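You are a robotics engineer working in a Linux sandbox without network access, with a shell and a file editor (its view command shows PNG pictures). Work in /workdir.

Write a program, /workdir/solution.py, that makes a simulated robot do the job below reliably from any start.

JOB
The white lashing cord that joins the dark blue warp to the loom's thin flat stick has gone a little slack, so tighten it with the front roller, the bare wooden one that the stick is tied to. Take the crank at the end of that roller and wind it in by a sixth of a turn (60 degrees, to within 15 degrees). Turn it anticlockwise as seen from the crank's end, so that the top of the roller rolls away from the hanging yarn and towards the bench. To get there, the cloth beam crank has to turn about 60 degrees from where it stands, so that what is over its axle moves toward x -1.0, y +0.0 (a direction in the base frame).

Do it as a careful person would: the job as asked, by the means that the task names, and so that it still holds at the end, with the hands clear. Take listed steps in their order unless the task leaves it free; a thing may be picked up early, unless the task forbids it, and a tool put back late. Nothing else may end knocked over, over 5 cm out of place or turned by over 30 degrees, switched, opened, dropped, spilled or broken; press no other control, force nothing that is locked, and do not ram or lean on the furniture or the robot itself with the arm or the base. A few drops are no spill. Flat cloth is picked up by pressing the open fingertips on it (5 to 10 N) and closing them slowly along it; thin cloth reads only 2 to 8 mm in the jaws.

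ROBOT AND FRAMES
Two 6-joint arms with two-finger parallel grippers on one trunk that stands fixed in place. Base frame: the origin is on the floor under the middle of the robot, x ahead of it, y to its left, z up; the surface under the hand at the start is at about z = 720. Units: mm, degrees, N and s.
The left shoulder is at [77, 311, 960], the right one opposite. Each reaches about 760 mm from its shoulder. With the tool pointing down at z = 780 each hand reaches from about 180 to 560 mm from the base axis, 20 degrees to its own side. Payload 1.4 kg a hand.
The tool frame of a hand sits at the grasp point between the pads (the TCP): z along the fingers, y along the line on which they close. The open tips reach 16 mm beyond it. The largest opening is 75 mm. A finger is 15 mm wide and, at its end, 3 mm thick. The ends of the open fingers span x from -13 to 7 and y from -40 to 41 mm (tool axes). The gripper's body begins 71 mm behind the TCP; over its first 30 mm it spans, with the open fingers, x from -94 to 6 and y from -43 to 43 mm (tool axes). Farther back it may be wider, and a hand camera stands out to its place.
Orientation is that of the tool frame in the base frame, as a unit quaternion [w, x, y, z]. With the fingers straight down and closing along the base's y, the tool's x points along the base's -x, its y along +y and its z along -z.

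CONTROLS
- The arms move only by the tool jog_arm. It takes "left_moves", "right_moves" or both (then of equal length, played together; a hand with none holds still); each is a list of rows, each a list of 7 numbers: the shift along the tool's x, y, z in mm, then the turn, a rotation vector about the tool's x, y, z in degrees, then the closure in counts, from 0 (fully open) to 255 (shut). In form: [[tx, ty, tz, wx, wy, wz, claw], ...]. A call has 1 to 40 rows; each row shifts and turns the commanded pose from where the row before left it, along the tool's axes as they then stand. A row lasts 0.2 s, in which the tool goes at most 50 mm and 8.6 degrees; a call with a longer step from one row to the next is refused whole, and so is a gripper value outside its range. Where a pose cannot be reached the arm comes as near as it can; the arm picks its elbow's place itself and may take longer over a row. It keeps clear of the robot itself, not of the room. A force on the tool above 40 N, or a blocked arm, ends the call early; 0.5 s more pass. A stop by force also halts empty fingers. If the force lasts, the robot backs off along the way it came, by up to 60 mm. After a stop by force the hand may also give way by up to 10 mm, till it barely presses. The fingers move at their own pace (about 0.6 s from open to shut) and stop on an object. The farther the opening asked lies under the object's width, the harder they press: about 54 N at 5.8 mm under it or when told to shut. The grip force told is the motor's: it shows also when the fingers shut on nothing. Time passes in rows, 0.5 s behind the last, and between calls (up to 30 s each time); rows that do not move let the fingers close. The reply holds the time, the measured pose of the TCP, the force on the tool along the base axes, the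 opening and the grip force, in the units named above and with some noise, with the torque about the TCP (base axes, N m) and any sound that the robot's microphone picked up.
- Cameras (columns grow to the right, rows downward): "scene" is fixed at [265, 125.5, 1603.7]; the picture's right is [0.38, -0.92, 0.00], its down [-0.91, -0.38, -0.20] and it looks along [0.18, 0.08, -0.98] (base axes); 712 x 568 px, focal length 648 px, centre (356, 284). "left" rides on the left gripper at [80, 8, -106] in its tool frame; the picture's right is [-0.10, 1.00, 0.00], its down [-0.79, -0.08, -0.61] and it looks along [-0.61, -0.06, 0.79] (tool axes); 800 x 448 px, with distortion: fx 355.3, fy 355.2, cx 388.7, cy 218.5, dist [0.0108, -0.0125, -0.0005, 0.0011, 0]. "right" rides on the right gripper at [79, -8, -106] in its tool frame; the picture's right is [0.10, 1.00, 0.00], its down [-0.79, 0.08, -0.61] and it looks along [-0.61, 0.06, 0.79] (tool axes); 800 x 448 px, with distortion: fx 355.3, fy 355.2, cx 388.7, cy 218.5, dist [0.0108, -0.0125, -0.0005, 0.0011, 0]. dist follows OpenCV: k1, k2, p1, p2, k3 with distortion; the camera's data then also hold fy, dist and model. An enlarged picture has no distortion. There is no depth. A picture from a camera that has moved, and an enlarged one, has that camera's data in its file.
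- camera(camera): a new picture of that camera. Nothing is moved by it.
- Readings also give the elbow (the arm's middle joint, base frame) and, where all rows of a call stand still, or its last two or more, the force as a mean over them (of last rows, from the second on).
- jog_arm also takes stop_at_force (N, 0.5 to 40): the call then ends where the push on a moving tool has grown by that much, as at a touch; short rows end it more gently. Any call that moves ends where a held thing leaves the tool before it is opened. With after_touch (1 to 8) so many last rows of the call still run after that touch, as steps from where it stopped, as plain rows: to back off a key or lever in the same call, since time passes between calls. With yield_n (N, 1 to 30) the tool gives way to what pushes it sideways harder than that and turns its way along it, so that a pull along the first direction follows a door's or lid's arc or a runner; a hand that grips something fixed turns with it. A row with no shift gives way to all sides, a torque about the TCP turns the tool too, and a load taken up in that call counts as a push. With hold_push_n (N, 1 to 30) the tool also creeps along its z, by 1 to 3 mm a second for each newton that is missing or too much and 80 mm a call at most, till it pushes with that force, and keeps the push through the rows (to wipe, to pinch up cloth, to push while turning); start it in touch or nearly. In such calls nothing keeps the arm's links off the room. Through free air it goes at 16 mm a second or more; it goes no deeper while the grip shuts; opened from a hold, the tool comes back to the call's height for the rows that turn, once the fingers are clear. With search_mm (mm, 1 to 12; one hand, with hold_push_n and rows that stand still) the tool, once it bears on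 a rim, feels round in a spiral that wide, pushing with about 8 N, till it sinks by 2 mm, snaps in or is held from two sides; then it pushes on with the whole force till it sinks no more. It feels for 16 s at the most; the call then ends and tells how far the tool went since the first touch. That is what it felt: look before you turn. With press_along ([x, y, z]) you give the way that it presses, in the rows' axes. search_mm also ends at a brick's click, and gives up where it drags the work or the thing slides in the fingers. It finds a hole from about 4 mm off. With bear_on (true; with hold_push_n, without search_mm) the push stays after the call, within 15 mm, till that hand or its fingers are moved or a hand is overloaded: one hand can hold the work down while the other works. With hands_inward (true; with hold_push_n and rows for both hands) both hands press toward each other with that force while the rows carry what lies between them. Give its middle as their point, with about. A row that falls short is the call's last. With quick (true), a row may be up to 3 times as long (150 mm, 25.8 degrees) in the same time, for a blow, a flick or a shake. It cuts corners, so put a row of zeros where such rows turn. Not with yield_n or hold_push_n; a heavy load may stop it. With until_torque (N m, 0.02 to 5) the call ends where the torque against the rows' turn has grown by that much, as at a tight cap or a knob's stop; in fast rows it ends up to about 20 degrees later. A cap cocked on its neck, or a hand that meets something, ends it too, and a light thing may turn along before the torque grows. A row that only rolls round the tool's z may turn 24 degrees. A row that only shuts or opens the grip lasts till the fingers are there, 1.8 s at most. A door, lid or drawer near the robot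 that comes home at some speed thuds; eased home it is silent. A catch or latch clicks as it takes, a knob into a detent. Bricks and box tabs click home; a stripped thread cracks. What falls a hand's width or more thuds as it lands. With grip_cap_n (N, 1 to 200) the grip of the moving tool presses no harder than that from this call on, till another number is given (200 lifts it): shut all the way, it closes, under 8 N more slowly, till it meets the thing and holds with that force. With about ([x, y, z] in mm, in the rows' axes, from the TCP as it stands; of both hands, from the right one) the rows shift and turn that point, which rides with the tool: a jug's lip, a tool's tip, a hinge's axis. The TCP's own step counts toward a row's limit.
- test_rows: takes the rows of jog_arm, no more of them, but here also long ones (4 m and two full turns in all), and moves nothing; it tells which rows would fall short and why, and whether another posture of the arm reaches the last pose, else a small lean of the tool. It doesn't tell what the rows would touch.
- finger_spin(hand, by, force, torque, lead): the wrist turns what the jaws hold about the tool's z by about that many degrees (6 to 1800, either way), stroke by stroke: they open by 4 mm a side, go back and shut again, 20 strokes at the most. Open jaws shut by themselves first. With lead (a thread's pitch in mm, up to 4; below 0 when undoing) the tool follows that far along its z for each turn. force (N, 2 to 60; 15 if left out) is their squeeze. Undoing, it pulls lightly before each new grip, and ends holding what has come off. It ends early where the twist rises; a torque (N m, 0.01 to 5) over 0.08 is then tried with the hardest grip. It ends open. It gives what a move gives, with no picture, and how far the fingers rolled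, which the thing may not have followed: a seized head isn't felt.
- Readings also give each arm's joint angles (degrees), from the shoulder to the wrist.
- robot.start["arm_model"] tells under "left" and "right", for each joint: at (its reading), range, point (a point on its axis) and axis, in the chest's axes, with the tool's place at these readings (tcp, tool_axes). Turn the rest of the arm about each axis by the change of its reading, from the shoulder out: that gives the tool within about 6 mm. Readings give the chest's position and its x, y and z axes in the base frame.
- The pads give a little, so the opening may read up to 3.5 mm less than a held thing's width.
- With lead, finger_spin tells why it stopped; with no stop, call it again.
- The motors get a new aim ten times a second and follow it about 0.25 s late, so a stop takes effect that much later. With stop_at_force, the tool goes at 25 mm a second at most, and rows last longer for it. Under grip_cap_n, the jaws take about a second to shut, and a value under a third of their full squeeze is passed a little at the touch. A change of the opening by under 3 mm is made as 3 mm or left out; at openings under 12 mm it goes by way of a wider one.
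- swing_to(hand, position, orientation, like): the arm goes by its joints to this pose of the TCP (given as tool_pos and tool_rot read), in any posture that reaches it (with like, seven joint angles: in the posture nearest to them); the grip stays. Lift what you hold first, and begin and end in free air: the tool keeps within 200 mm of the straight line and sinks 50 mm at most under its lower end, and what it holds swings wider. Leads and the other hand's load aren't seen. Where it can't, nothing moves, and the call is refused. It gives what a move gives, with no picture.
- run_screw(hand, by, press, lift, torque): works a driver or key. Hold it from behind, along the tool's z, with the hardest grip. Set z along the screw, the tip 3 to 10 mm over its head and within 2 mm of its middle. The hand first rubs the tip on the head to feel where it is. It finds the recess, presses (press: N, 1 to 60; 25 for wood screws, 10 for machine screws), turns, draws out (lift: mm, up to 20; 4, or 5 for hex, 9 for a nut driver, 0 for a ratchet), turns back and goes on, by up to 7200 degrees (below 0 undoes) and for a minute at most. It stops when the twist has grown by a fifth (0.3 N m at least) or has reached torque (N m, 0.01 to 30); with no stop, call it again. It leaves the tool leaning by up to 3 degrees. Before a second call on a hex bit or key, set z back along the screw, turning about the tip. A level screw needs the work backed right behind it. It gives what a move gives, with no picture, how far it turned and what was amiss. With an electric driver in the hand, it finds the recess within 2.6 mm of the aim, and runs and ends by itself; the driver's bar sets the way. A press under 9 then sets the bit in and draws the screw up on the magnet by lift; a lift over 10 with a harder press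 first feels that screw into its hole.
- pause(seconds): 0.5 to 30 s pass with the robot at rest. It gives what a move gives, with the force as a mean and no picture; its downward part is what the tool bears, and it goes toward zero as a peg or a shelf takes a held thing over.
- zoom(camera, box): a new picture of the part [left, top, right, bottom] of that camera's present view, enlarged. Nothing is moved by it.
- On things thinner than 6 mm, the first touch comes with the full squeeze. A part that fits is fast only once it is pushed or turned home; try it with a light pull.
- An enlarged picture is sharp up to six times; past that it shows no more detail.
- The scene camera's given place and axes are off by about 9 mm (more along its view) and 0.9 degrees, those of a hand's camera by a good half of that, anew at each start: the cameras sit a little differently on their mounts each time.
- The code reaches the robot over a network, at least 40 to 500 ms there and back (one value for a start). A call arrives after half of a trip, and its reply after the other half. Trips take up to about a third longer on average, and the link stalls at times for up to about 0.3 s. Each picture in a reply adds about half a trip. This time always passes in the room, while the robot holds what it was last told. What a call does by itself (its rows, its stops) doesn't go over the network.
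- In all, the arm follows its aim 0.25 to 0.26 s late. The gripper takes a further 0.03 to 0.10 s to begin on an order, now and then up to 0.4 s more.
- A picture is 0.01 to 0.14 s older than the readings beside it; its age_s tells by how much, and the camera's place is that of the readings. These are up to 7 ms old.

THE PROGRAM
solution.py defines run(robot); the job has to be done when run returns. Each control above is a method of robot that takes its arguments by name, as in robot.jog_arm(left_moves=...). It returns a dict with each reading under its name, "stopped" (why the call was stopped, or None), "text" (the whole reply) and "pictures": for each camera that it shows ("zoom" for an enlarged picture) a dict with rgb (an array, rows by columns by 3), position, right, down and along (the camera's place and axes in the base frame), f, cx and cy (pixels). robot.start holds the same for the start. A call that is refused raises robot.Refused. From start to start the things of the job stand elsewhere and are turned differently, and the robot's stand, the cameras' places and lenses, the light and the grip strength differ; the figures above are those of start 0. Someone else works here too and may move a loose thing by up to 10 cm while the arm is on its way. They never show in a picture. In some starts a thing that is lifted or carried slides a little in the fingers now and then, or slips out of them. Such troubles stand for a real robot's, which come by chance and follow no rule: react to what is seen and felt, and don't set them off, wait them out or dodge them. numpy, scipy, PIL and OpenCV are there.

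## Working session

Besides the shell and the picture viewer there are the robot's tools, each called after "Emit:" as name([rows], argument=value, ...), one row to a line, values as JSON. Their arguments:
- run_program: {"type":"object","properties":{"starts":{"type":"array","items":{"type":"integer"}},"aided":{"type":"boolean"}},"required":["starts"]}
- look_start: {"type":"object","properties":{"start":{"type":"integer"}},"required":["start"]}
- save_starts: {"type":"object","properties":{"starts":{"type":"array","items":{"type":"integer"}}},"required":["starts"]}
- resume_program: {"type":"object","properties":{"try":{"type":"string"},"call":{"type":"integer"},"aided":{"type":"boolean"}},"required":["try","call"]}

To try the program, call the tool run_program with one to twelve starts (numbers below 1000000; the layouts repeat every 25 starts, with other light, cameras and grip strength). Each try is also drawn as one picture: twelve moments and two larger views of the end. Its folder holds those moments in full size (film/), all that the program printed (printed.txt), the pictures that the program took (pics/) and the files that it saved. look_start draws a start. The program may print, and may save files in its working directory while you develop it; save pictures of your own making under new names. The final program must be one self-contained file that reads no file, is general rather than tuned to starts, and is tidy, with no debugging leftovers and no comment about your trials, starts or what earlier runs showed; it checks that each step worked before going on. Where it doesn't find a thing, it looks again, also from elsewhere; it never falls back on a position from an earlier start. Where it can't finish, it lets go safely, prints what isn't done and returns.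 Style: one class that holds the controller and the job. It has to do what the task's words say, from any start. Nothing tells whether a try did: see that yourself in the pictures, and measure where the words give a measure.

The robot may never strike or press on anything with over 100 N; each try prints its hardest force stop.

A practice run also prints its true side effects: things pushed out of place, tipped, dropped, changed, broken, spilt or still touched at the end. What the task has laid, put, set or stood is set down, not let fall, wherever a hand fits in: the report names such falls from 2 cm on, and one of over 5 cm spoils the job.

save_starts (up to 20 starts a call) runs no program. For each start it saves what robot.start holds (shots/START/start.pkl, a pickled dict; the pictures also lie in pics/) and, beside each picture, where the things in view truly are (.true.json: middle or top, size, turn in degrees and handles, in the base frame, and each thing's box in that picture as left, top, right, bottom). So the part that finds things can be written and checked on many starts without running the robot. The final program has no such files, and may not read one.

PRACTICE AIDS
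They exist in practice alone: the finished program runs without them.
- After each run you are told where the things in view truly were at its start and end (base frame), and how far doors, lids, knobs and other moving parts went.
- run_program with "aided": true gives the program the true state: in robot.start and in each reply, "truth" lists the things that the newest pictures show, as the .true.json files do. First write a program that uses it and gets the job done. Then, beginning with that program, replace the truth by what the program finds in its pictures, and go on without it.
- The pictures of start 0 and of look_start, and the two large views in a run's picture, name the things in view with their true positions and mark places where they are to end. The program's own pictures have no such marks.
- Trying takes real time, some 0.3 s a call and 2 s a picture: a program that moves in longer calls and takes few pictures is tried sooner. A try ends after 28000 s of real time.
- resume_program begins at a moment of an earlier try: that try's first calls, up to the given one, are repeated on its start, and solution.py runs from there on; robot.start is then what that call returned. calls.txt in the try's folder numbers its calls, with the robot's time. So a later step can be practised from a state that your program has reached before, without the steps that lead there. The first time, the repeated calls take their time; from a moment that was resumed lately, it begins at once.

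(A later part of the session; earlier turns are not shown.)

Emit:
run_program(starts=[106,114,116,111,108,122,100,101,102,103,104,105])

```text
start 106: the program ran to its end; ended at 45 s after 53 calls; force stops 0; side effects: none; picture: runs/017_start106/film.png
truly, at the start (base frame, mm): cloth beam crank middle [690.0, 372.0, 665.0], turned to -60.0 degrees (shut 0.0, open 360.0); threading hook middle [540.0, -272.0, 724.0], turned -78.0 degrees; long wound shuttle middle [465.0, -471.0, 727.0], turned -89.0 degrees; weaving comb middle [546.0, -498.0, 725.0], turned -97.0 degrees; pick-up stick middle [622.0, -457.0, 722.0], turned -92.0 degrees
truly, at the end (base frame, mm): cloth beam crank middle [690.0, 372.0, 665.0], turned to -7.6 degrees (shut 0.0, open 360.0); cloth beam pawl middle [721.0, 41.0, 693.0], turned to 5.2 degrees (shut 0.0, open 100.0); apron tie middle [712.0, 115.0, 666.0]; threading hook middle [540.0, -272.0, 724.0], turned -78.0 degrees; apron tie middle [711.0, 282.0, 666.0]; knot tail middle [851.0, 171.0, 626.0]; cone of yarn middle [895.0, -231.0, 805.0], turned 70.0 degrees; knot tail middle [859.0, 192.0, 628.0]; lashing cord middle [669.0, 278.0, 589.0]; knot tail middle [859.0, 223.0, 611.0]; marker thread middle [1013.0, 143.0, 678.0]; pick-up stick middle [622.0, -457.0, 722.0], turned -92.0 degrees
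truly, parts that move: cloth beam crank turns from 0 (shut) to 360 (open) degrees: -60 at the start, -60 to -7.6 on the way, -7.6 at the end; cloth beam pawl turns from 0 (shut) to 100 (open) degrees: 1.7 at the start, 0.2 to 6.5 on the way, 5.2 at the end
The front roller is wound in by 52 degrees.

start 114: the program ran to its end; ended at 41 s after 52 calls; force stops 0; side effects: none; picture: runs/017_start114/film.png
truly, at the start (base frame, mm): cloth beam crank middle [690.0, 372.0, 665.0], turned to -60.0 degrees (shut 0.0, open 360.0); threading hook middle [540.0, -268.0, 724.0], turned -78.0 degrees; long wound shuttle middle [465.0, -467.0, 727.0], turned -89.0 degrees; weaving comb middle [546.0, -494.0, 725.0], turned -97.0 degrees; pick-up stick middle [622.0, -453.0, 722.0], turned -92.0 degrees
truly, at the end (base frame, mm): cloth beam crank middle [690.0, 372.0, 665.0], turned to -6.0 degrees (shut 0.0, open 360.0); cloth beam pawl middle [721.0, 41.0, 693.0], turned to 5.7 degrees (shut 0.0, open 100.0); apron tie middle [712.0, 115.0, 666.0]; threading hook middle [540.0, -268.0, 724.0], turned -78.0 degrees; apron tie middle [711.0, 283.0, 666.0]; knot tail middle [851.0, 171.0, 626.0]; lashing cord middle [669.0, 278.0, 589.0]; cone of yarn middle [895.0, -227.0, 805.0], turned 70.0 degrees; knot tail middle [859.0, 193.0, 628.0]; knot tail middle [859.0, 222.0, 612.0]; pick-up stick middle [622.0, -453.0, 722.0], turned -92.0 degrees; marker thread middle [1013.0, 143.0, 678.0]
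truly, parts that move: cloth beam crank turns from 0 (shut) to 360 (open) degrees: -60 at the start, -60.3 to -6 on the way, -6 at the end; cloth beam pawl turns from 0 (shut) to 100 (open) degrees: 1.7 at the start, 0.1 to 5.7 on the way, 5.7 at the end
The front roller is wound in by 54 degrees.

start 116: the program ran to its end; ended at 55 s after 48 calls; force stops 0; side effects: none; picture: runs/017_start116/film.png
truly, at the start (base frame, mm): cloth beam crank middle [690.0, 372.0, 665.0], turned to -60.0 degrees (shut 0.0, open 360.0); threading hook middle [540.0, -296.0, 724.0], turned -78.0 degrees
truly, at the end (base frame, mm): cloth beam crank middle [690.0, 372.0, 665.0], turned to -5.7 degrees (shut 0.0, open 360.0); cloth beam pawl middle [721.0, 41.0, 694.0], turned to 5.8 degrees (shut 0.0, open 100.0); apron tie middle [712.0, 115.0, 666.0]; threading hook middle [540.0, -296.0, 724.0], turned -78.0 degrees; apron tie middle [711.0, 283.0, 666.0]; knot tail middle [850.0, 171.0, 627.0]; lashing cord middle [669.0, 278.0, 589.0]; knot tail middle [859.0, 192.0, 628.0]; cone of yarn middle [895.0, -255.0, 805.0], turned 70.0 degrees; knot tail middle [859.0, 223.0, 611.0]; marker thread middle [1013.0, 143.0, 678.0]
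truly, parts that move: cloth beam crank turns from 0 (shut) to 360 (open) degrees: -60 at the start, -60 to -5.7 on the way, -5.7 at the end; cloth beam pawl turns from 0 (shut) to 100 (open) degrees: 1.7 at the start, -0 to 5.8 on the way, 5.8 at the end
The front roller is wound in by 54 degrees.

start 111: the program ran to its end; ended at 68 s after 48 calls; force stops 0; side effects: none; picture: runs/017_start111/film.png
truly, at the start (base frame, mm): cloth beam crank middle [690.0, 322.0, 665.0], turned to -60.0 degrees (shut 0.0, open 360.0); threading hook middle [540.0, -323.0, 724.0], turned -78.0 degrees; long wound shuttle middle [465.0, -522.0, 727.0], turned -89.0 degrees
truly, at the end (base frame, mm): cloth beam crank middle [690.0, 322.0, 665.0], turned to -6.8 degrees (shut 0.0, open 360.0); cloth beam pawl middle [721.0, -9.0, 693.0], turned to 5.5 degrees (shut 0.0, open 100.0); apron tie middle [712.0, 65.0, 666.0]; threading hook middle [540.0, -323.0, 724.0], turned -78.0 degrees; apron tie middle [711.0, 232.0, 666.0]; knot tail middle [851.0, 121.0, 626.0]; lashing cord middle [669.0, 228.0, 589.0]; knot tail middle [859.0, 142.0, 628.0]; cone of yarn middle [895.0, -282.0, 805.0], turned 70.0 degrees; knot tail middle [858.0, 173.0, 612.0]; marker thread middle [1013.0, 93.0, 678.0]; pick-up stick middle [622.0, -508.0, 722.0], turned -92.0 degrees
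truly, parts that move: cloth beam crank turns from 0 (shut) to 360 (open) degrees: -60 at the start, -60 to -6.8 on the way, -6.8 at the end; cloth beam pawl turns from 0 (shut) to 100 (open) degrees: 1.7 at the start, 0.4 to 6.5 on the way, 5.5 at the end
The front roller is wound in by 55 degrees.

start 108: the program ran to its end; ended at 46 s after 53 calls; force stops 0; side effects: none; picture: runs/017_start108/film.png
truly, at the start (base frame, mm): cloth beam crank middle [640.0, 372.0, 665.0], turned to -60.0 degrees (shut 0.0, open 360.0); threading hook middle [490.0, -357.0, 724.0], turned -78.0 degrees; long wound shuttle middle [415.0, -556.0, 727.0], turned -89.0 degrees; apron tie middle [660.0, 477.0, 669.0]; apron tie middle [659.0, 640.0, 669.0]
truly, at the end (base frame, mm): cloth beam crank middle [640.0, 372.0, 665.0], turned to -5.7 degrees (shut 0.0, open 360.0); cloth beam pawl middle [671.0, 41.0, 694.0], turned to 5.8 degrees (shut 0.0, open 100.0); apron tie middle [662.0, 115.0, 666.0]; threading hook middle [490.0, -357.0, 724.0], turned -78.0 degrees; apron tie middle [661.0, 283.0, 666.0]; knot tail middle [801.0, 171.0, 626.0]; lashing cord middle [619.0, 278.0, 589.0]; knot tail middle [809.0, 192.0, 628.0]; knot tail middle [809.0, 223.0, 611.0]; cone of yarn middle [845.0, -316.0, 805.0], turned 70.0 degrees; apron tie middle [660.0, 470.0, 666.0]; marker thread middle [963.0, 143.0, 678.0]; apron tie middle [659.0, 632.0, 666.0]
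truly, parts that move: cloth beam crank turns from 0 (shut) to 360 (open) degrees: -60 at the start, -60 to -5.7 on the way, -5.7 at the end; cloth beam pawl turns from 0 (shut) to 100 (open) degrees: 1.7 at the start, -0 to 5.8 on the way, 5.8 at the end
The front roller is wound in by 54 degrees.

start 122: the program ran to its end; ended at 42 s after 50 calls; force stops 0; side effects: none; picture: runs/017_start122/film.png
truly, at the start (base frame, mm): cloth beam crank middle [640.0, 372.0, 665.0], turned to -60.0 degrees (shut 0.0, open 360.0); threading hook middle [490.0, -261.0, 724.0], turned -78.0 degrees; apron tie middle [660.0, 477.0, 669.0]; apron tie middle [659.0, 640.0, 669.0]; long wound shuttle middle [415.0, -460.0, 727.0], turned -89.0 degrees
truly, at the end (base frame, mm): cloth beam crank middle [640.0, 372.0, 665.0], turned to -6.8 degrees (shut 0.0, open 360.0); cloth beam pawl middle [671.0, 41.0, 693.0], turned to 5.5 degrees (shut 0.0, open 100.0); apron tie middle [662.0, 115.0, 666.0]; threading hook middle [490.0, -261.0, 724.0], turned -78.0 degrees; apron tie middle [661.0, 283.0, 666.0]; knot tail middle [801.0, 171.0, 626.0]; lashing cord middle [619.0, 278.0, 589.0]; knot tail middle [809.0, 193.0, 628.0]; cone of yarn middle [845.0, -220.0, 805.0], turned 70.0 degrees; knot tail middle [809.0, 222.0, 612.0]; apron tie middle [660.0, 470.0, 666.0]; apron tie middle [659.0, 632.0, 666.0]; pick-up stick middle [572.0, -446.0, 722.0], turned -92.0 degrees; marker thread middle [963.0, 143.0, 678.0]
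truly, parts that move: cloth beam crank turns from 0 (shut) to 360 (open) degrees: -60 at the start, -60 to -6.8 on the way, -6.8 at the end; cloth beam pawl turns from 0 (shut) to 100 (open) degrees: 1.7 at the start, 0.7 to 5.9 on the way, 5.5 at the end
The front roller is wound in by 53 degrees.

start 100: the program ran to its end; ended at 66 s after 51 calls; force stops 0; side effects: none; picture: runs/017_start100/film.png
truly, at the start (base frame, mm): cloth beam crank middle [640.0, 372.0, 665.0], turned to -60.0 degrees (shut 0.0, open 360.0); threading hook middle [490.0, -339.0, 724.0], turned -78.0 degrees; apron tie middle [660.0, 477.0, 669.0]
truly, at the end (base frame, mm): cloth beam crank middle [640.0, 372.0, 665.0], turned to -4.0 degrees (shut 0.0, open 360.0); cloth beam pawl middle [671.0, 41.0, 694.0], turned to 6.3 degrees (shut 0.0, open 100.0); apron tie middle [662.0, 115.0, 666.0]; apron tie middle [661.0, 283.0, 666.0]; knot tail middle [801.0, 171.0, 626.0]; lashing cord middle [619.0, 278.0, 589.0]; knot tail middle [809.0, 193.0, 628.0]; knot tail middle [808.0, 223.0, 613.0]; cone of yarn middle [845.0, -298.0, 805.0], turned 70.0 degrees; apron tie middle [659.0, 470.0, 666.0]
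truly, parts that move: cloth beam crank turns from 0 (shut) to 360 (open) degrees: -60 at the start, -60 to -4 on the way, -4 at the end; cloth beam pawl turns from 0 (shut) to 100 (open) degrees: 1.7 at the start, 0.1 to 6.3 on the way, 6.3 at the end
The front roller is wound in by 56 degrees.

start 101: the program ran to its end; ended at 55 s after 47 calls; force stops 0; side effects: none; picture: runs/017_start101/film.png
truly, at the start (base frame, mm): cloth beam crank middle [640.0, 372.0, 665.0], turned to -60.0 degrees (shut 0.0, open 360.0); threading hook middle [490.0, -353.0, 724.0], turned -78.0 degrees; long wound shuttle middle [415.0, -552.0, 727.0], turned -89.0 degrees; pick-up stick middle [572.0, -538.0, 722.0], turned -92.0 degrees; weaving comb middle [496.0, -579.0, 725.0], turned -97.0 degrees; cloth beam pawl middle [669.0, 41.0, 692.0], turned to 1.7 degrees (shut 0.0, open 100.0); warp stick middle [628.0, -542.0, 721.0], turned -90.0 degrees; apron tie middle [660.0, 477.0, 669.0]; warp stick middle [659.0, -548.0, 721.0], turned -90.0 degrees; cone of yarn middle [845.0, -312.0, 805.0], turned 70.0 degrees
truly, at the end (base frame, mm): cloth beam crank middle [640.0, 372.0, 665.0], turned to -6.9 degrees (shut 0.0, open 360.0); cloth beam pawl middle [671.0, 41.0, 693.0], turned to 5.4 degrees (shut 0.0, open 100.0); apron tie middle [662.0, 115.0, 666.0]; threading hook middle [490.0, -353.0, 724.0], turned -78.0 degrees; apron tie middle [661.0, 283.0, 666.0]; knot tail middle [801.0, 171.0, 626.0]; lashing cord middle [619.0, 278.0, 589.0]; knot tail middle [809.0, 192.0, 628.0]; knot tail middle [809.0, 223.0, 611.0]; cone of yarn middle [845.0, -312.0, 805.0], turned 70.0 degrees; apron tie middle [660.0, 470.0, 666.0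]; marker thread middle [963.0, 143.0, 678.0]
truly, parts that move: cloth beam crank turns from 0 (shut) to 360 (open) degrees: -60 at the start, -60 to -6.9 on the way, -6.9 at the end; cloth beam pawl turns from 0 (shut) to 100 (open) degrees: 1.7 at the start, -0 to 5.6 on the way, 5.4 at the end
The front roller is wound in by 53 degrees.

start 102: the program ran to its end; ended at 54 s after 48 calls; force stops 0; side effects: none; picture: runs/017_start102/film.png
truly, at the start (base frame, mm): cloth beam crank middle [640.0, 372.0, 665.0], turned to -60.0 degrees (shut 0.0, open 360.0); threading hook middle [490.0, -285.0, 724.0], turned -78.0 degrees; long wound shuttle middle [415.0, -484.0, 727.0], turned -88.0 degrees; pick-up stick middle [572.0, -470.0, 722.0], turned -92.0 degrees; apron tie middle [660.0, 478.0, 669.0]; weaving comb middle [497.0, -511.0, 725.0], turned -97.0 degrees; apron tie middle [659.0, 640.0, 669.0]; warp stick middle [628.0, -474.0, 721.0], turned -90.0 degrees; cloth beam pawl middle [669.0, 41.0, 692.0], turned to 1.7 degrees (shut 0.0, open 100.0); warp stick middle [659.0, -480.0, 721.0], turned -90.0 degrees
truly, at the end (base frame, mm): cloth beam crank middle [640.0, 372.0, 665.0], turned to -4.9 degrees (shut 0.0, open 360.0); cloth beam pawl middle [671.0, 41.0, 694.0], turned to 6.1 degrees (shut 0.0, open 100.0); apron tie middle [662.0, 115.0, 666.0]; threading hook middle [490.0, -285.0, 724.0], turned -78.0 degrees; apron tie middle [661.0, 283.0, 666.0]; knot tail middle [801.0, 171.0, 626.0]; lashing cord middle [619.0, 279.0, 589.0]; knot tail middle [809.0, 193.0, 628.0]; cone of yarn middle [845.0, -244.0, 805.0], turned 70.0 degrees; knot tail middle [808.0, 223.0, 612.0]; apron tie middle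 [660.0, 470.0, 666.0]; apron tie middle [659.0, 632.0, 666.0]
truly, parts that move: cloth beam crank turns from 0 (shut) to 360 (open) degrees: -60 at the start, -60 to -4.9 on the way, -4.9 at the end; cloth beam pawl turns from 0 (shut) to 100 (open) degrees: 1.7 at the start, -0 to 6.1 on the way, 6.1 at the end
The front roller is wound in by 55 degrees.

start 103: the program ran to its end; ended at 64 s after 48 calls; force stops 0; side effects: none; picture: runs/017_start103/film.png
truly, at the start (base frame, mm): cloth beam crank middle [640.0, 372.0, 665.0], turned to -60.0 degrees (shut 0.0, open 360.0); threading hook middle [490.0, -278.0, 724.0], turned -78.0 degrees; long wound shuttle middle [415.0, -477.0, 727.0], turned -89.0 degrees; apron tie middle [660.0, 477.0, 669.0]; cloth beam pawl middle [669.0, 41.0, 692.0], turned to 1.7 degrees (shut 0.0, open 100.0); pick-up stick middle [572.0, -463.0, 722.0], turned -92.0 degrees; apron tie middle [659.0, 640.0, 669.0]; weaving comb middle [496.0, -504.0, 725.0], turned -97.0 degrees
truly, at the end (base frame, mm): cloth beam crank middle [640.0, 372.0, 665.0], turned to -6.9 degrees (shut 0.0, open 360.0); cloth beam pawl middle [671.0, 41.0, 693.0], turned to 5.4 degrees (shut 0.0, open 100.0); apron tie middle [662.0, 115.0, 666.0]; threading hook middle [490.0, -278.0, 724.0], turned -78.0 degrees; apron tie middle [661.0, 283.0, 666.0]; knot tail middle [801.0, 171.0, 626.0]; lashing cord middle [619.0, 278.0, 589.0]; knot tail middle [809.0, 192.0, 628.0]; cone of yarn middle [845.0, -237.0, 805.0], turned 70.0 degrees; knot tail middle [809.0, 223.0, 611.0]; apron tie middle [660.0, 470.0, 666.0]; apron tie middle [659.0, 632.0, 666.0]; marker thread middle [963.0, 143.0, 678.0]
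truly, parts that move: cloth beam crank turns from 0 (shut) to 360 (open) degrees: -60 at the start, -60 to -6.9 on the way, -6.9 at the end; cloth beam pawl turns from 0 (shut) to 100 (open) degrees: 1.7 at the start, -0 to 5.7 on the way, 5.4 at the end
The front roller is wound in by 53 degrees.

start 104: the program ran to its end; ended at 57 s after 49 calls; force stops 0; side effects: none; picture: runs/017_start104/film.png
truly, at the start (base frame, mm): cloth beam crank middle [640.0, 322.0, 665.0], turned to -60.0 degrees (shut 0.0, open 360.0); threading hook middle [490.0, -333.0, 724.0], turned -78.0 degrees; long wound shuttle middle [415.0, -532.0, 727.0], turned -89.0 degrees; cloth beam pawl middle [669.0, -9.0, 692.0], turned to 1.7 degrees (shut 0.0, open 100.0); pick-up stick middle [572.0, -518.0, 722.0], turned -92.0 degrees; weaving comb middle [496.0, -559.0, 725.0], turned -97.0 degrees; apron tie middle [663.0, 72.0, 668.0]; warp stick middle [628.0, -522.0, 721.0], turned -90.0 degrees
truly, at the end (base frame, mm): cloth beam crank middle [640.0, 322.0, 665.0], turned to -6.4 degrees (shut 0.0, open 360.0); cloth beam pawl middle [671.0, -9.0, 693.0], turned to 5.6 degrees (shut 0.0, open 100.0); apron tie middle [662.0, 65.0, 666.0]; apron tie middle [661.0, 233.0, 666.0]; knot tail middle [801.0, 121.0, 626.0]; lashing cord middle [619.0, 228.0, 589.0]; knot tail middle [809.0, 143.0, 628.0]; cone of yarn middle [845.0, -292.0, 805.0], turned 70.0 degrees; knot tail middle [809.0, 173.0, 611.0]; marker thread middle [963.0, 93.0, 678.0]
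truly, parts that move: cloth beam crank turns from 0 (shut) to 360 (open) degrees: -60 at the start, -60 to -6.4 on the way, -6.4 at the end; cloth beam pawl turns from 0 (shut) to 100 (open) degrees: 1.7 at the start, -0 to 5.6 on the way, 5.6 at the end
The front roller is wound in by 53 degrees.

start 105: the program ran to its end; ended at 38 s after 50 calls; force stops 0; side effects: none; picture: runs/017_start105/film.png
truly, at the start (base frame, mm): cloth beam crank middle [640.0, 322.0, 665.0], turned to -60.0 degrees (shut 0.0, open 360.0); threading hook middle [490.0, -411.0, 724.0], turned -78.0 degrees; apron tie middle [660.0, 427.0, 669.0]; apron tie middle [659.0, 590.0, 669.0]
truly, at the end (base frame, mm): cloth beam crank middle [640.0, 322.0, 665.0], turned to -5.5 degrees (shut 0.0, open 360.0); cloth beam pawl middle [671.0, -9.0, 694.0], turned to 5.9 degrees (shut 0.0, open 100.0); apron tie middle [662.0, 65.0, 666.0]; threading hook middle [490.0, -411.0, 724.0], turned -78.0 degrees; apron tie middle [661.0, 233.0, 666.0]; knot tail middle [800.0, 121.0, 627.0]; lashing cord middle [619.0, 228.0, 589.0]; knot tail middle [809.0, 142.0, 628.0]; knot tail middle [809.0, 173.0, 612.0]; apron tie middle [660.0, 420.0, 666.0]; apron tie middle [659.0, 582.0, 666.0]; cone of yarn middle [845.0, -370.0, 805.0], turned 70.0 degrees; marker thread middle [963.0, 93.0, 678.0]
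truly, parts that move: cloth beam crank turns from 0 (shut) to 360 (open) degrees: -60 at the start, -60 to -5.5 on the way, -5.5 at the end; cloth beam pawl turns from 0 (shut) to 100 (open) degrees: 1.7 at the start, 1.2 to 7 on the way, 5.9 at the end
The front roller is wound in by 54 degrees.
```

View /workdir/runs/017_start106/film.png

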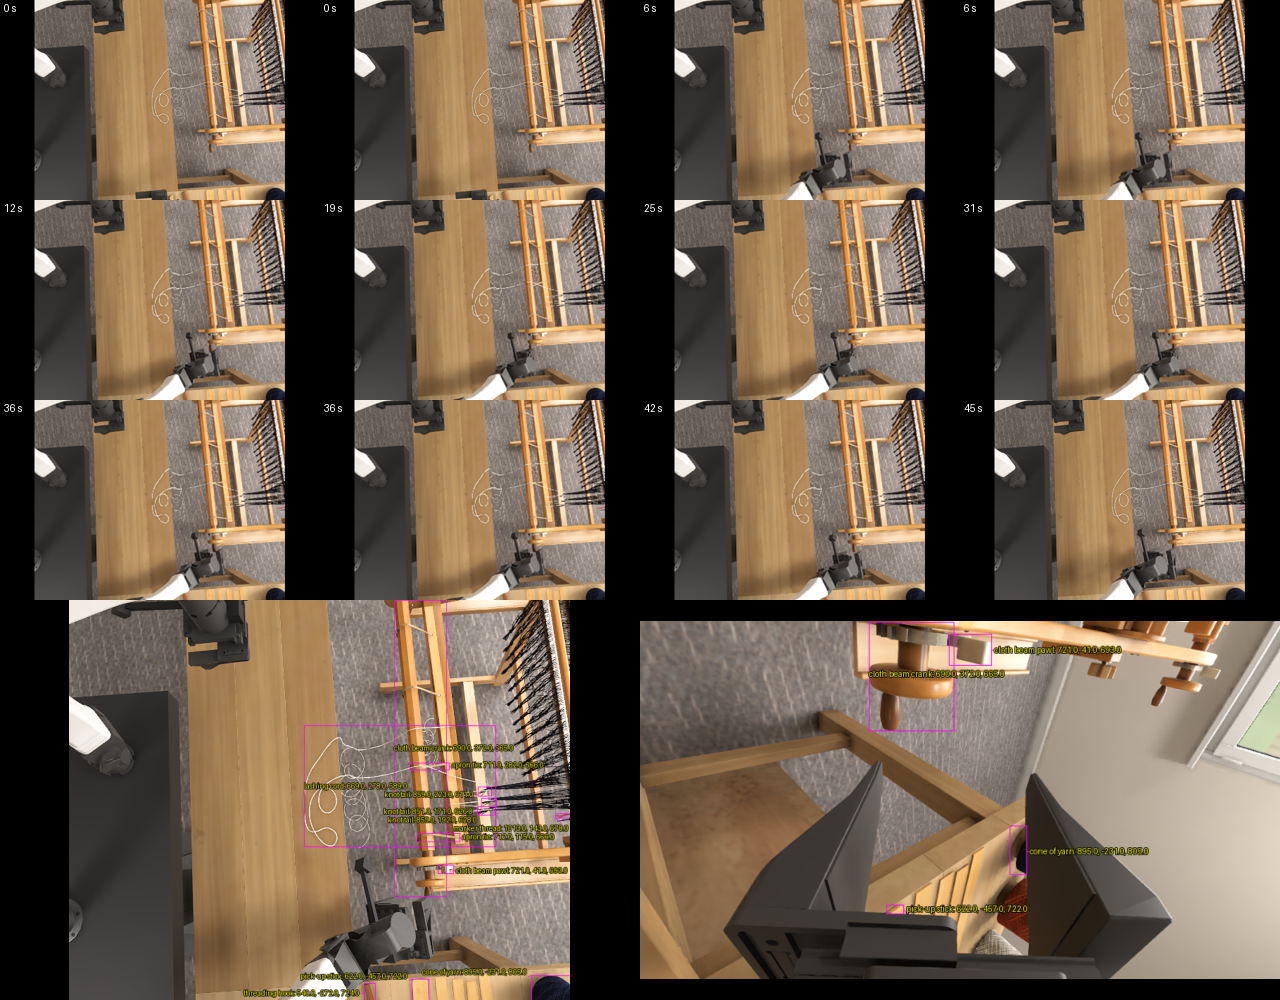

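View /workdir/runs/017_start108/film.png

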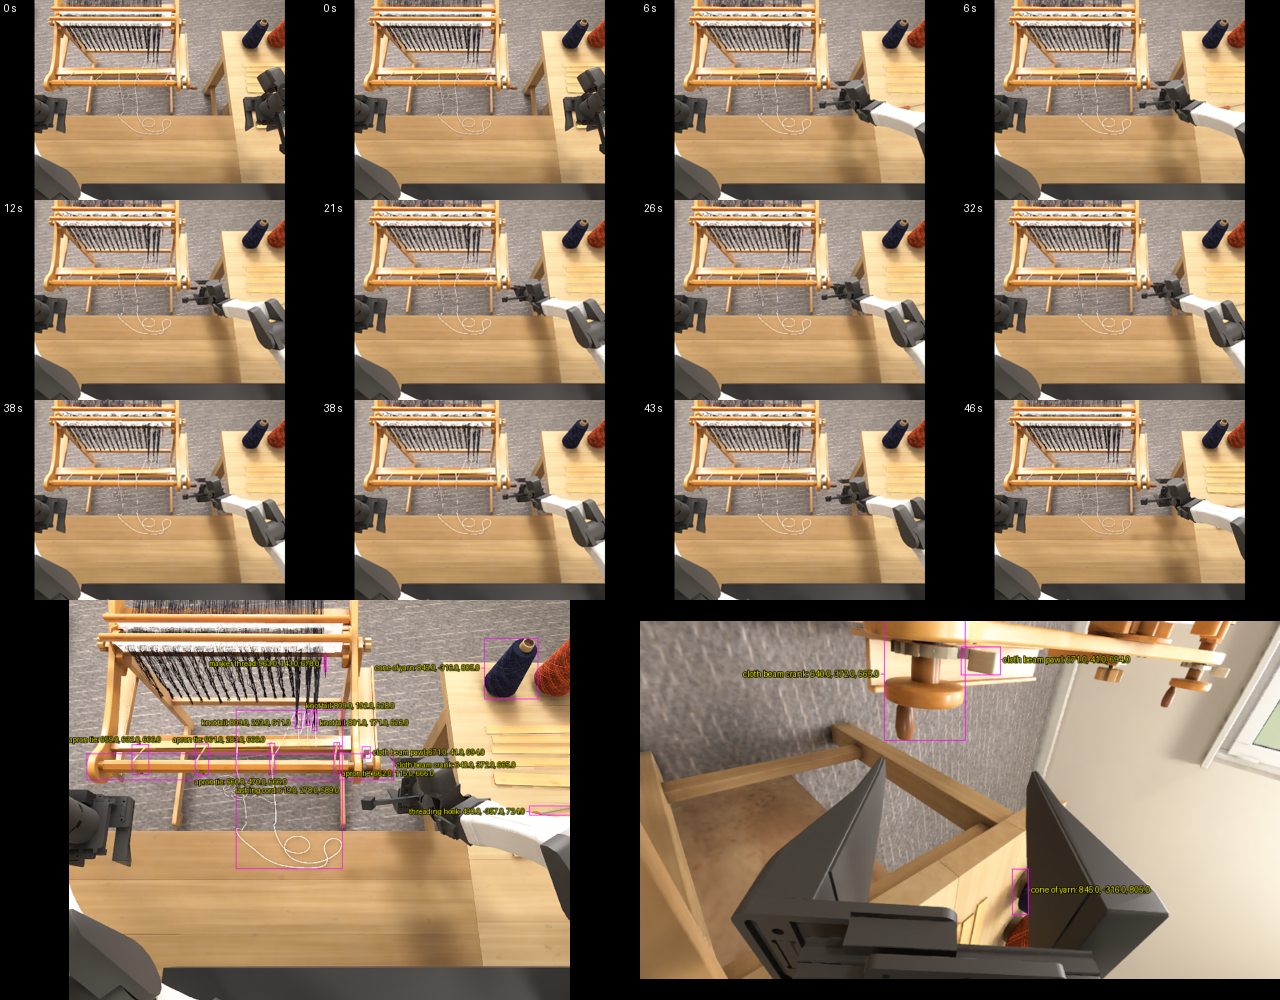

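Emit:
run_program(starts=[107,109,110,112,113,115,117,118,119,120,121,123])

```text
start 107: the program ran to its end; ended at 52 s after 53 calls; force stops 0; side effects: none; picture: runs/018_start107/film.png
truly, at the start (base frame, mm): cloth beam crank middle [640.0, 372.0, 665.0], turned to -60.0 degrees (shut 0.0, open 360.0); threading hook middle [490.0, -356.0, 724.0], turned -78.0 degrees; long wound shuttle middle [415.0, -555.0, 727.0], turned -89.0 degrees; pick-up stick middle [572.0, -541.0, 722.0], turned -92.0 degrees; apron tie middle [660.0, 477.0, 669.0]; weaving comb middle [496.0, -582.0, 725.0], turned -97.0 degrees; apron tie middle [659.0, 640.0, 669.0]; warp stick middle [628.0, -545.0, 721.0], turned -90.0 degrees; cloth beam pawl middle [669.0, 41.0, 692.0], turned to 1.7 degrees (shut 0.0, open 100.0); warp stick middle [659.0, -551.0, 721.0], turned -90.0 degrees
truly, at the end (base frame, mm): cloth beam crank middle [640.0, 372.0, 665.0], turned to -6.2 degrees (shut 0.0, open 360.0); cloth beam pawl middle [671.0, 41.0, 693.0], turned to 5.7 degrees (shut 0.0, open 100.0); apron tie middle [662.0, 115.0, 666.0]; threading hook middle [490.0, -356.0, 724.0], turned -78.0 degrees; apron tie middle [661.0, 283.0, 666.0]; knot tail middle [801.0, 171.0, 626.0]; lashing cord middle [619.0, 278.0, 589.0]; knot tail middle [809.0, 192.0, 628.0]; knot tail middle [809.0, 223.0, 611.0]; apron tie middle [660.0, 470.0, 666.0]; apron tie middle [659.0, 632.0, 666.0]; cone of yarn middle [845.0, -315.0, 805.0], turned 70.0 degrees; marker thread middle [963.0, 143.0, 678.0]
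truly, parts that move: cloth beam crank turns from 0 (shut) to 360 (open) degrees: -60 at the start, -60 to -6.2 on the way, -6.2 at the end; cloth beam pawl turns from 0 (shut) to 100 (open) degrees: 1.7 at the start, -0 to 5.7 on the way, 5.7 at the end
The front roller is wound in by 54 degrees.

start 109: the program ran to its end; ended at 47 s after 47 calls; force stops 0; side effects: none; picture: runs/018_start109/film.png
truly, at the start (base frame, mm): cloth beam crank middle [640.0, 372.0, 665.0], turned to -60.0 degrees (shut 0.0, open 360.0); threading hook middle [518.0, -321.0, 724.0], turned -78.0 degrees; long wound shuttle middle [443.0, -520.0, 727.0], turned -89.0 degrees; pick-up stick middle [600.0, -506.0, 722.0], turned -92.0 degrees; weaving comb middle [524.0, -547.0, 725.0], turned -97.0 degrees
truly, at the end (base frame, mm): cloth beam crank middle [640.0, 372.0, 665.0], turned to -5.8 degrees (shut 0.0, open 360.0); cloth beam pawl middle [671.0, 41.0, 694.0], turned to 5.8 degrees (shut 0.0, open 100.0); apron tie middle [662.0, 115.0, 666.0]; threading hook middle [518.0, -321.0, 724.0], turned -78.0 degrees; apron tie middle [661.0, 283.0, 666.0]; knot tail middle [801.0, 171.0, 626.0]; lashing cord middle [619.0, 278.0, 589.0]; knot tail middle [809.0, 192.0, 628.0]; knot tail middle [809.0, 223.0, 611.0]; cone of yarn middle [873.0, -280.0, 805.0], turned 70.0 degrees; marker thread middle [963.0, 143.0, 678.0]
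truly, parts that move: cloth beam crank turns from 0 (shut) to 360 (open) degrees: -60 at the start, -60 to -5.8 on the way, -5.8 at the end; cloth beam pawl turns from 0 (shut) to 100 (open) degrees: 1.7 at the start, -0 to 5.8 on the way, 5.8 at the end
The front roller is wound in by 54 degrees.

start 110: the program ran to its end; ended at 40 s after 51 calls; force stops 0; side effects: none; picture: runs/018_start110/film.png
truly, at the start (base frame, mm): cloth beam crank middle [640.0, 322.0, 665.0], turned to -60.0 degrees (shut 0.0, open 360.0); threading hook middle [490.0, -341.0, 724.0], turned -78.0 degrees; long wound shuttle middle [415.0, -540.0, 727.0], turned -89.0 degrees; cloth beam pawl middle [669.0, -9.0, 692.0], turned to 1.7 degrees (shut 0.0, open 100.0); pick-up stick middle [572.0, -526.0, 722.0], turned -92.0 degrees; weaving comb middle [496.0, -567.0, 725.0], turned -97.0 degrees; warp stick middle [628.0, -530.0, 721.0], turned -90.0 degrees
truly, at the end (base frame, mm): cloth beam crank middle [640.0, 322.0, 665.0], turned to -3.5 degrees (shut 0.0, open 360.0); cloth beam pawl middle [671.0, -9.0, 694.0], turned to 6.5 degrees (shut 0.0, open 100.0); apron tie middle [662.0, 65.0, 666.0]; threading hook middle [490.0, -341.0, 724.0], turned -78.0 degrees; apron tie middle [661.0, 233.0, 666.0]; knot tail middle [799.0, 121.0, 629.0]; lashing cord middle [619.0, 228.0, 590.0]; knot tail middle [808.0, 144.0, 630.0]; cone of yarn middle [845.0, -300.0, 805.0], turned 70.0 degrees; knot tail middle [809.0, 173.0, 611.0]; marker thread middle [963.0, 93.0, 678.0]
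truly, parts that move: cloth beam crank turns from 0 (shut) to 360 (open) degrees: -60 at the start, -60 to -3.5 on the way, -3.5 at the end; cloth beam pawl turns from 0 (shut) to 100 (open) degrees: 1.7 at the start, -0 to 6.5 on the way, 6.5 at the end
The front roller is wound in by 56 degrees.

start 112: the program ran to its end; ended at 48 s after 52 calls; force stops 0; side effects: none; picture: runs/018_start112/film.png
truly, at the start (base frame, mm): cloth beam crank middle [640.0, 322.0, 665.0], turned to -60.0 degrees (shut 0.0, open 360.0); threading hook middle [490.0, -319.0, 724.0], turned -78.0 degrees; long wound shuttle middle [415.0, -518.0, 727.0], turned -89.0 degrees; pick-up stick middle [572.0, -504.0, 722.0], turned -92.0 degrees; cloth beam pawl middle [669.0, -9.0, 692.0], turned to 1.7 degrees (shut 0.0, open 100.0); weaving comb middle [496.0, -545.0, 725.0], turned -97.0 degrees
truly, at the end (base frame, mm): cloth beam crank middle [640.0, 322.0, 665.0], turned to -2.5 degrees (shut 0.0, open 360.0); cloth beam pawl middle [671.0, -9.0, 694.0], turned to 6.7 degrees (shut 0.0, open 100.0); apron tie middle [662.0, 65.0, 666.0]; threading hook middle [490.0, -319.0, 724.0], turned -78.0 degrees; apron tie middle [661.0, 232.0, 666.0]; knot tail middle [799.0, 120.0, 630.0]; lashing cord middle [618.0, 228.0, 590.0]; knot tail middle [807.0, 143.0, 631.0]; cone of yarn middle [845.0, -278.0, 805.0], turned 70.0 degrees; knot tail middle [808.0, 173.0, 613.0]; marker thread middle [963.0, 93.0, 678.0]; pick-up stick middle [572.0, -504.0, 722.0], turned -92.0 degrees
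truly, parts that move: cloth beam crank turns from 0 (shut) to 360 (open) degrees: -60 at the start, -60 to -2.5 on the way, -2.5 at the end; cloth beam pawl turns from 0 (shut) to 100 (open) degrees: 1.7 at the start, -0 to 6.7 on the way, 6.7 at the end
The front roller is wound in by 57 degrees.

start 113: the program ran to its end; ended at 44 s after 47 calls; force stops 0; side effects: none; picture: runs/018_start113/film.png
truly, at the start (base frame, mm): cloth beam crank middle [640.0, 372.0, 665.0], turned to -60.0 degrees (shut 0.0, open 360.0); threading hook middle [490.0, -264.0, 724.0], turned -78.0 degrees; long wound shuttle middle [415.0, -463.0, 727.0], turned -89.0 degrees; pick-up stick middle [572.0, -449.0, 722.0], turned -92.0 degrees; weaving comb middle [496.0, -490.0, 725.0], turned -97.0 degrees; warp stick middle [628.0, -453.0, 721.0], turned -90.0 degrees; apron tie middle [663.0, 122.0, 668.0]; cloth beam pawl middle [669.0, 41.0, 692.0], turned to 1.7 degrees (shut 0.0, open 100.0); apron tie middle [661.0, 276.0, 668.0]; warp stick middle [659.0, -459.0, 721.0], turned -90.0 degrees; warp stick middle [690.0, -465.0, 721.0], turned -90.0 degrees; lashing cord middle [619.0, 278.0, 589.0]
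truly, at the end (base frame, mm): cloth beam crank middle [640.0, 372.0, 665.0], turned to -6.0 degrees (shut 0.0, open 360.0); cloth beam pawl middle [671.0, 41.0, 693.0], turned to 5.7 degrees (shut 0.0, open 100.0); apron tie middle [662.0, 115.0, 666.0]; threading hook middle [490.0, -264.0, 724.0], turned -78.0 degrees; apron tie middle [661.0, 283.0, 666.0]; knot tail middle [801.0, 171.0, 626.0]; lashing cord middle [619.0, 278.0, 589.0]; knot tail middle [809.0, 193.0, 628.0]; cone of yarn middle [845.0, -223.0, 805.0], turned 70.0 degrees; knot tail middle [809.0, 222.0, 611.0]; pick-up stick middle [572.0, -449.0, 722.0], turned -92.0 degrees; marker thread middle [963.0, 143.0, 678.0]
truly, parts that move: cloth beam crank turns from 0 (shut) to 360 (open) degrees: -60 at the start, -60 to -6 on the way, -6 at the end; cloth beam pawl turns from 0 (shut) to 100 (open) degrees: 1.7 at the start, 0 to 6.2 on the way, 5.7 at the end
The front roller is wound in by 53 degrees.

start 115: the program ran to its end; ended at 61 s after 51 calls; force stops 0; side effects: none; picture: runs/018_start115/film.png
truly, at the start (base frame, mm): cloth beam crank middle [640.0, 372.0, 665.0], turned to -60.0 degrees (shut 0.0, open 360.0); threading hook middle [490.0, -273.0, 724.0], turned -78.0 degrees; long wound shuttle middle [415.0, -472.0, 727.0], turned -89.0 degrees; pick-up stick middle [572.0, -458.0, 722.0], turned -92.0 degrees; weaving comb middle [496.0, -499.0, 725.0], turned -97.0 degrees
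truly, at the end (base frame, mm): cloth beam crank middle [640.0, 372.0, 665.0], turned to -4.8 degrees (shut 0.0, open 360.0); cloth beam pawl middle [671.0, 41.0, 694.0], turned to 6.1 degrees (shut 0.0, open 100.0); apron tie middle [662.0, 115.0, 666.0]; apron tie middle [661.0, 283.0, 666.0]; knot tail middle [800.0, 171.0, 628.0]; lashing cord middle [619.0, 278.0, 590.0]; knot tail middle [808.0, 194.0, 629.0]; cone of yarn middle [845.0, -232.0, 805.0], turned 70.0 degrees; knot tail middle [809.0, 223.0, 611.0]; marker thread middle [963.0, 143.0, 678.0]
truly, parts that move: cloth beam crank turns from 0 (shut) to 360 (open) degrees: -60 at the start, -60 to -4.8 on the way, -4.8 at the end; cloth beam pawl turns from 0 (shut) to 100 (open) degrees: 1.7 at the start, -0 to 6.4 on the way, 6.1 at the end
The front roller is wound in by 55 degrees.

start 117: the program ran to its end; ended at 43 s after 52 calls; force stops 0; side effects: none; picture: runs/018_start117/film.png
truly, at the start (base frame, mm): cloth beam crank middle [640.0, 372.0, 665.0], turned to -60.0 degrees (shut 0.0, open 360.0); threading hook middle [490.0, -270.0, 724.0], turned -78.0 degrees; long wound shuttle middle [415.0, -469.0, 727.0], turned -89.0 degrees; pick-up stick middle [572.0, -455.0, 722.0], turned -92.0 degrees; weaving comb middle [496.0, -496.0, 725.0], turned -97.0 degrees; warp stick middle [628.0, -459.0, 721.0], turned -90.0 degrees; warp stick middle [659.0, -465.0, 721.0], turned -90.0 degrees; apron tie middle [660.0, 477.0, 669.0]; warp stick middle [690.0, -471.0, 721.0], turned -90.0 degrees; cloth beam pawl middle [669.0, 41.0, 692.0], turned to 1.7 degrees (shut 0.0, open 100.0); warp stick middle [721.0, -459.0, 721.0], turned -89.0 degrees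; apron tie middle [659.0, 640.0, 669.0]; cone of yarn middle [845.0, -229.0, 805.0], turned 70.0 degrees
truly, at the end (base frame, mm): cloth beam crank middle [640.0, 372.0, 665.0], turned to -4.9 degrees (shut 0.0, open 360.0); cloth beam pawl middle [671.0, 41.0, 694.0], turned to 6.1 degrees (shut 0.0, open 100.0); apron tie middle [662.0, 115.0, 666.0]; threading hook middle [490.0, -270.0, 724.0], turned -78.0 degrees; apron tie middle [661.0, 283.0, 666.0]; knot tail middle [800.0, 171.0, 628.0]; lashing cord middle [619.0, 278.0, 589.0]; knot tail middle [809.0, 193.0, 628.0]; cone of yarn middle [845.0, -229.0, 805.0], turned 70.0 degrees; knot tail middle [808.0, 224.0, 612.0]; apron tie middle [660.0, 470.0, 666.0]; apron tie middle [659.0, 632.0, 666.0]; marker thread middle [963.0, 143.0, 678.0]; pick-up stick middle [572.0, -455.0, 722.0], turned -92.0 degrees
truly, parts that move: cloth beam crank turns from 0 (shut) to 360 (open) degrees: -60 at the start, -60 to -4.9 on the way, -4.9 at the end; cloth beam pawl turns from 0 (shut) to 100 (open) degrees: 1.7 at the start, -0 to 6.1 on the way, 6.1 at the end
The front roller is wound in by 54 degrees.

start 118: the program ran to its end; ended at 60 s after 51 calls; force stops 0; side effects: none; picture: runs/018_start118/film.png
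truly, at the start (base frame, mm): cloth beam crank middle [640.0, 322.0, 665.0], turned to -60.0 degrees (shut 0.0, open 360.0); threading hook middle [490.0, -331.0, 724.0], turned -78.0 degrees; apron tie middle [660.0, 427.0, 669.0]; long wound shuttle middle [415.0, -530.0, 727.0], turned -89.0 degrees; apron tie middle [659.0, 590.0, 669.0]
truly, at the end (base frame, mm): cloth beam crank middle [640.0, 322.0, 665.0], turned to -3.9 degrees (shut 0.0, open 360.0); cloth beam pawl middle [671.0, -9.0, 694.0], turned to 6.3 degrees (shut 0.0, open 100.0); apron tie middle [662.0, 65.0, 666.0]; threading hook middle [490.0, -331.0, 724.0], turned -78.0 degrees; apron tie middle [661.0, 233.0, 666.0]; knot tail middle [801.0, 121.0, 626.0]; lashing cord middle [619.0, 228.0, 589.0]; knot tail middle [809.0, 143.0, 628.0]; cone of yarn middle [845.0, -290.0, 805.0], turned 70.0 degrees; knot tail middle [809.0, 172.0, 611.0]; apron tie middle [659.0, 420.0, 666.0]; apron tie middle [658.0, 582.0, 666.0]; marker thread middle [963.0, 93.0, 678.0]
truly, parts that move: cloth beam crank turns from 0 (shut) to 360 (open) degrees: -60 at the start, -60 to -3.9 on the way, -3.9 at the end; cloth beam pawl turns from 0 (shut) to 100 (open) degrees: 1.7 at the start, -0 to 6.3 on the way, 6.3 at the end
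The front roller is wound in by 55 degrees.

start 119: the program ran to its end; ended at 45 s after 53 calls; force stops 0; side effects: none; picture: runs/018_start119/film.png
truly, at the start (base frame, mm): cloth beam crank middle [640.0, 372.0, 665.0], turned to -60.0 degrees (shut 0.0, open 360.0); threading hook middle [490.0, -261.0, 724.0], turned -78.0 degrees; long wound shuttle middle [415.0, -460.0, 727.0], turned -88.0 degrees; pick-up stick middle [572.0, -446.0, 722.0], turned -92.0 degrees; weaving comb middle [497.0, -487.0, 725.0], turned -97.0 degrees; warp stick middle [628.0, -450.0, 721.0], turned -89.0 degrees; cloth beam pawl middle [669.0, 41.0, 692.0], turned to 1.7 degrees (shut 0.0, open 100.0); warp stick middle [659.0, -456.0, 721.0], turned -90.0 degrees; warp stick middle [690.0, -462.0, 721.0], turned -90.0 degrees
truly, at the end (base frame, mm): cloth beam crank middle [640.0, 372.0, 665.0], turned to -3.1 degrees (shut 0.0, open 360.0); cloth beam pawl middle [671.0, 41.0, 694.0], turned to 6.6 degrees (shut 0.0, open 100.0); apron tie middle [662.0, 115.0, 666.0]; apron tie middle [661.0, 283.0, 666.0]; knot tail middle [799.0, 171.0, 629.0]; lashing cord middle [618.0, 279.0, 590.0]; cone of yarn middle [845.0, -220.0, 805.0], turned 70.0 degrees; knot tail middle [807.0, 193.0, 630.0]; knot tail middle [808.0, 224.0, 613.0]; pick-up stick middle [572.0, -446.0, 722.0], turned -92.0 degrees; marker thread middle [963.0, 143.0, 678.0]; warp stick middle [628.0, -450.0, 721.0], turned -89.0 degrees
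truly, parts that move: cloth beam crank turns from 0 (shut) to 360 (open) degrees: -60 at the start, -60 to -3.1 on the way, -3.1 at the end; cloth beam pawl turns from 0 (shut) to 100 (open) degrees: 1.7 at the start, -0 to 6.6 on the way, 6.6 at the end
The front roller is wound in by 56 degrees.

start 120: the program ran to its end; ended at 63 s after 52 calls; force stops 0; side effects: none; picture: runs/018_start120/film.png
truly, at the start (base frame, mm): cloth beam crank middle [640.0, 322.0, 665.0], turned to -60.0 degrees (shut 0.0, open 360.0); threading hook middle [490.0, -406.0, 724.0], turned -78.0 degrees; apron tie middle [660.0, 427.0, 669.0]; apron tie middle [659.0, 590.0, 669.0]
truly, at the end (base frame, mm): cloth beam crank middle [640.0, 322.0, 665.0], turned to -6.3 degrees (shut 0.0, open 360.0); cloth beam pawl middle [671.0, -9.0, 693.0], turned to 5.6 degrees (shut 0.0, open 100.0); apron tie middle [662.0, 65.0, 666.0]; threading hook middle [490.0, -406.0, 724.0], turned -78.0 degrees; apron tie middle [661.0, 233.0, 666.0]; knot tail middle [801.0, 121.0, 626.0]; lashing cord middle [619.0, 228.0, 589.0]; knot tail middle [809.0, 143.0, 628.0]; knot tail middle [809.0, 175.0, 612.0]; apron tie middle [660.0, 420.0, 666.0]; cone of yarn middle [845.0, -365.0, 805.0], turned 70.0 degrees; apron tie middle [659.0, 582.0, 666.0]
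truly, parts that move: cloth beam crank turns from 0 (shut) to 360 (open) degrees: -60 at the start, -60 to -6.3 on the way, -6.3 at the end; cloth beam pawl turns from 0 (shut) to 100 (open) degrees: 1.7 at the start, -0 to 5.6 on the way, 5.6 at the end
The front roller is wound in by 53 degrees.

start 121: the program ran to its end; ended at 44 s after 48 calls; force stops 0; side effects: none; picture: runs/018_start121/film.png
truly, at the start (base frame, mm): cloth beam crank middle [640.0, 372.0, 665.0], turned to -60.0 degrees (shut 0.0, open 360.0); threading hook middle [490.0, -266.0, 724.0], turned -78.0 degrees; long wound shuttle middle [415.0, -465.0, 727.0], turned -89.0 degrees; pick-up stick middle [572.0, -451.0, 722.0], turned -92.0 degrees; weaving comb middle [496.0, -492.0, 725.0], turned -97.0 degrees; cloth beam pawl middle [669.0, 41.0, 692.0], turned to 1.7 degrees (shut 0.0, open 100.0); warp stick middle [628.0, -455.0, 721.0], turned -90.0 degrees
truly, at the end (base frame, mm): cloth beam crank middle [640.0, 372.0, 665.0], turned to -8.1 degrees (shut 0.0, open 360.0); cloth beam pawl middle [671.0, 41.0, 693.0], turned to 5.0 degrees (shut 0.0, open 100.0); apron tie middle [662.0, 115.0, 666.0]; threading hook middle [490.0, -266.0, 724.0], turned -78.0 degrees; apron tie middle [661.0, 282.0, 666.0]; knot tail middle [801.0, 171.0, 626.0]; lashing cord middle [619.0, 278.0, 589.0]; knot tail middle [809.0, 192.0, 628.0]; cone of yarn middle [845.0, -225.0, 805.0], turned 70.0 degrees; knot tail middle [809.0, 223.0, 611.0]; pick-up stick middle [572.0, -451.0, 722.0], turned -92.0 degrees
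truly, parts that move: cloth beam crank turns from 0 (shut) to 360 (open) degrees: -60 at the start, -60 to -8.1 on the way, -8.1 at the end; cloth beam pawl turns from 0 (shut) to 100 (open) degrees: 1.7 at the start, -0 to 5.7 on the way, 5 at the end
The front roller is wound in by 52 degrees.

start 123: the program ran to its end; ended at 58 s after 48 calls; force stops 0; side effects: none; picture: runs/018_start123/film.png
truly, at the start (base frame, mm): cloth beam crank middle [640.0, 322.0, 665.0], turned to -60.0 degrees (shut 0.0, open 360.0); threading hook middle [490.0, -406.0, 724.0], turned -78.0 degrees; apron tie middle [660.0, 427.0, 669.0]; apron tie middle [659.0, 590.0, 669.0]
truly, at the end (base frame, mm): cloth beam crank middle [640.0, 322.0, 665.0], turned to -6.0 degrees (shut 0.0, open 360.0); cloth beam pawl middle [671.0, -9.0, 693.0], turned to 5.7 degrees (shut 0.0, open 100.0); apron tie middle [662.0, 65.0, 666.0]; apron tie middle [661.0, 233.0, 666.0]; threading hook middle [490.0, -406.0, 724.0], turned -78.0 degrees; knot tail middle [801.0, 121.0, 626.0]; lashing cord middle [619.0, 228.0, 589.0]; knot tail middle [809.0, 142.0, 628.0]; knot tail middle [809.0, 173.0, 611.0]; apron tie middle [660.0, 420.0, 666.0]; apron tie middle [659.0, 582.0, 666.0]; cone of yarn middle [845.0, -365.0, 805.0], turned 70.0 degrees; marker thread middle [963.0, 93.0, 678.0]
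truly, parts that move: cloth beam crank turns from 0 (shut) to 360 (open) degrees: -60 at the start, -60 to -6 on the way, -6 at the end; cloth beam pawl turns from 0 (shut) to 100 (open) degrees: 1.7 at the start, -0 to 5.8 on the way, 5.7 at the end
The front roller is wound in by 54 degrees.
```

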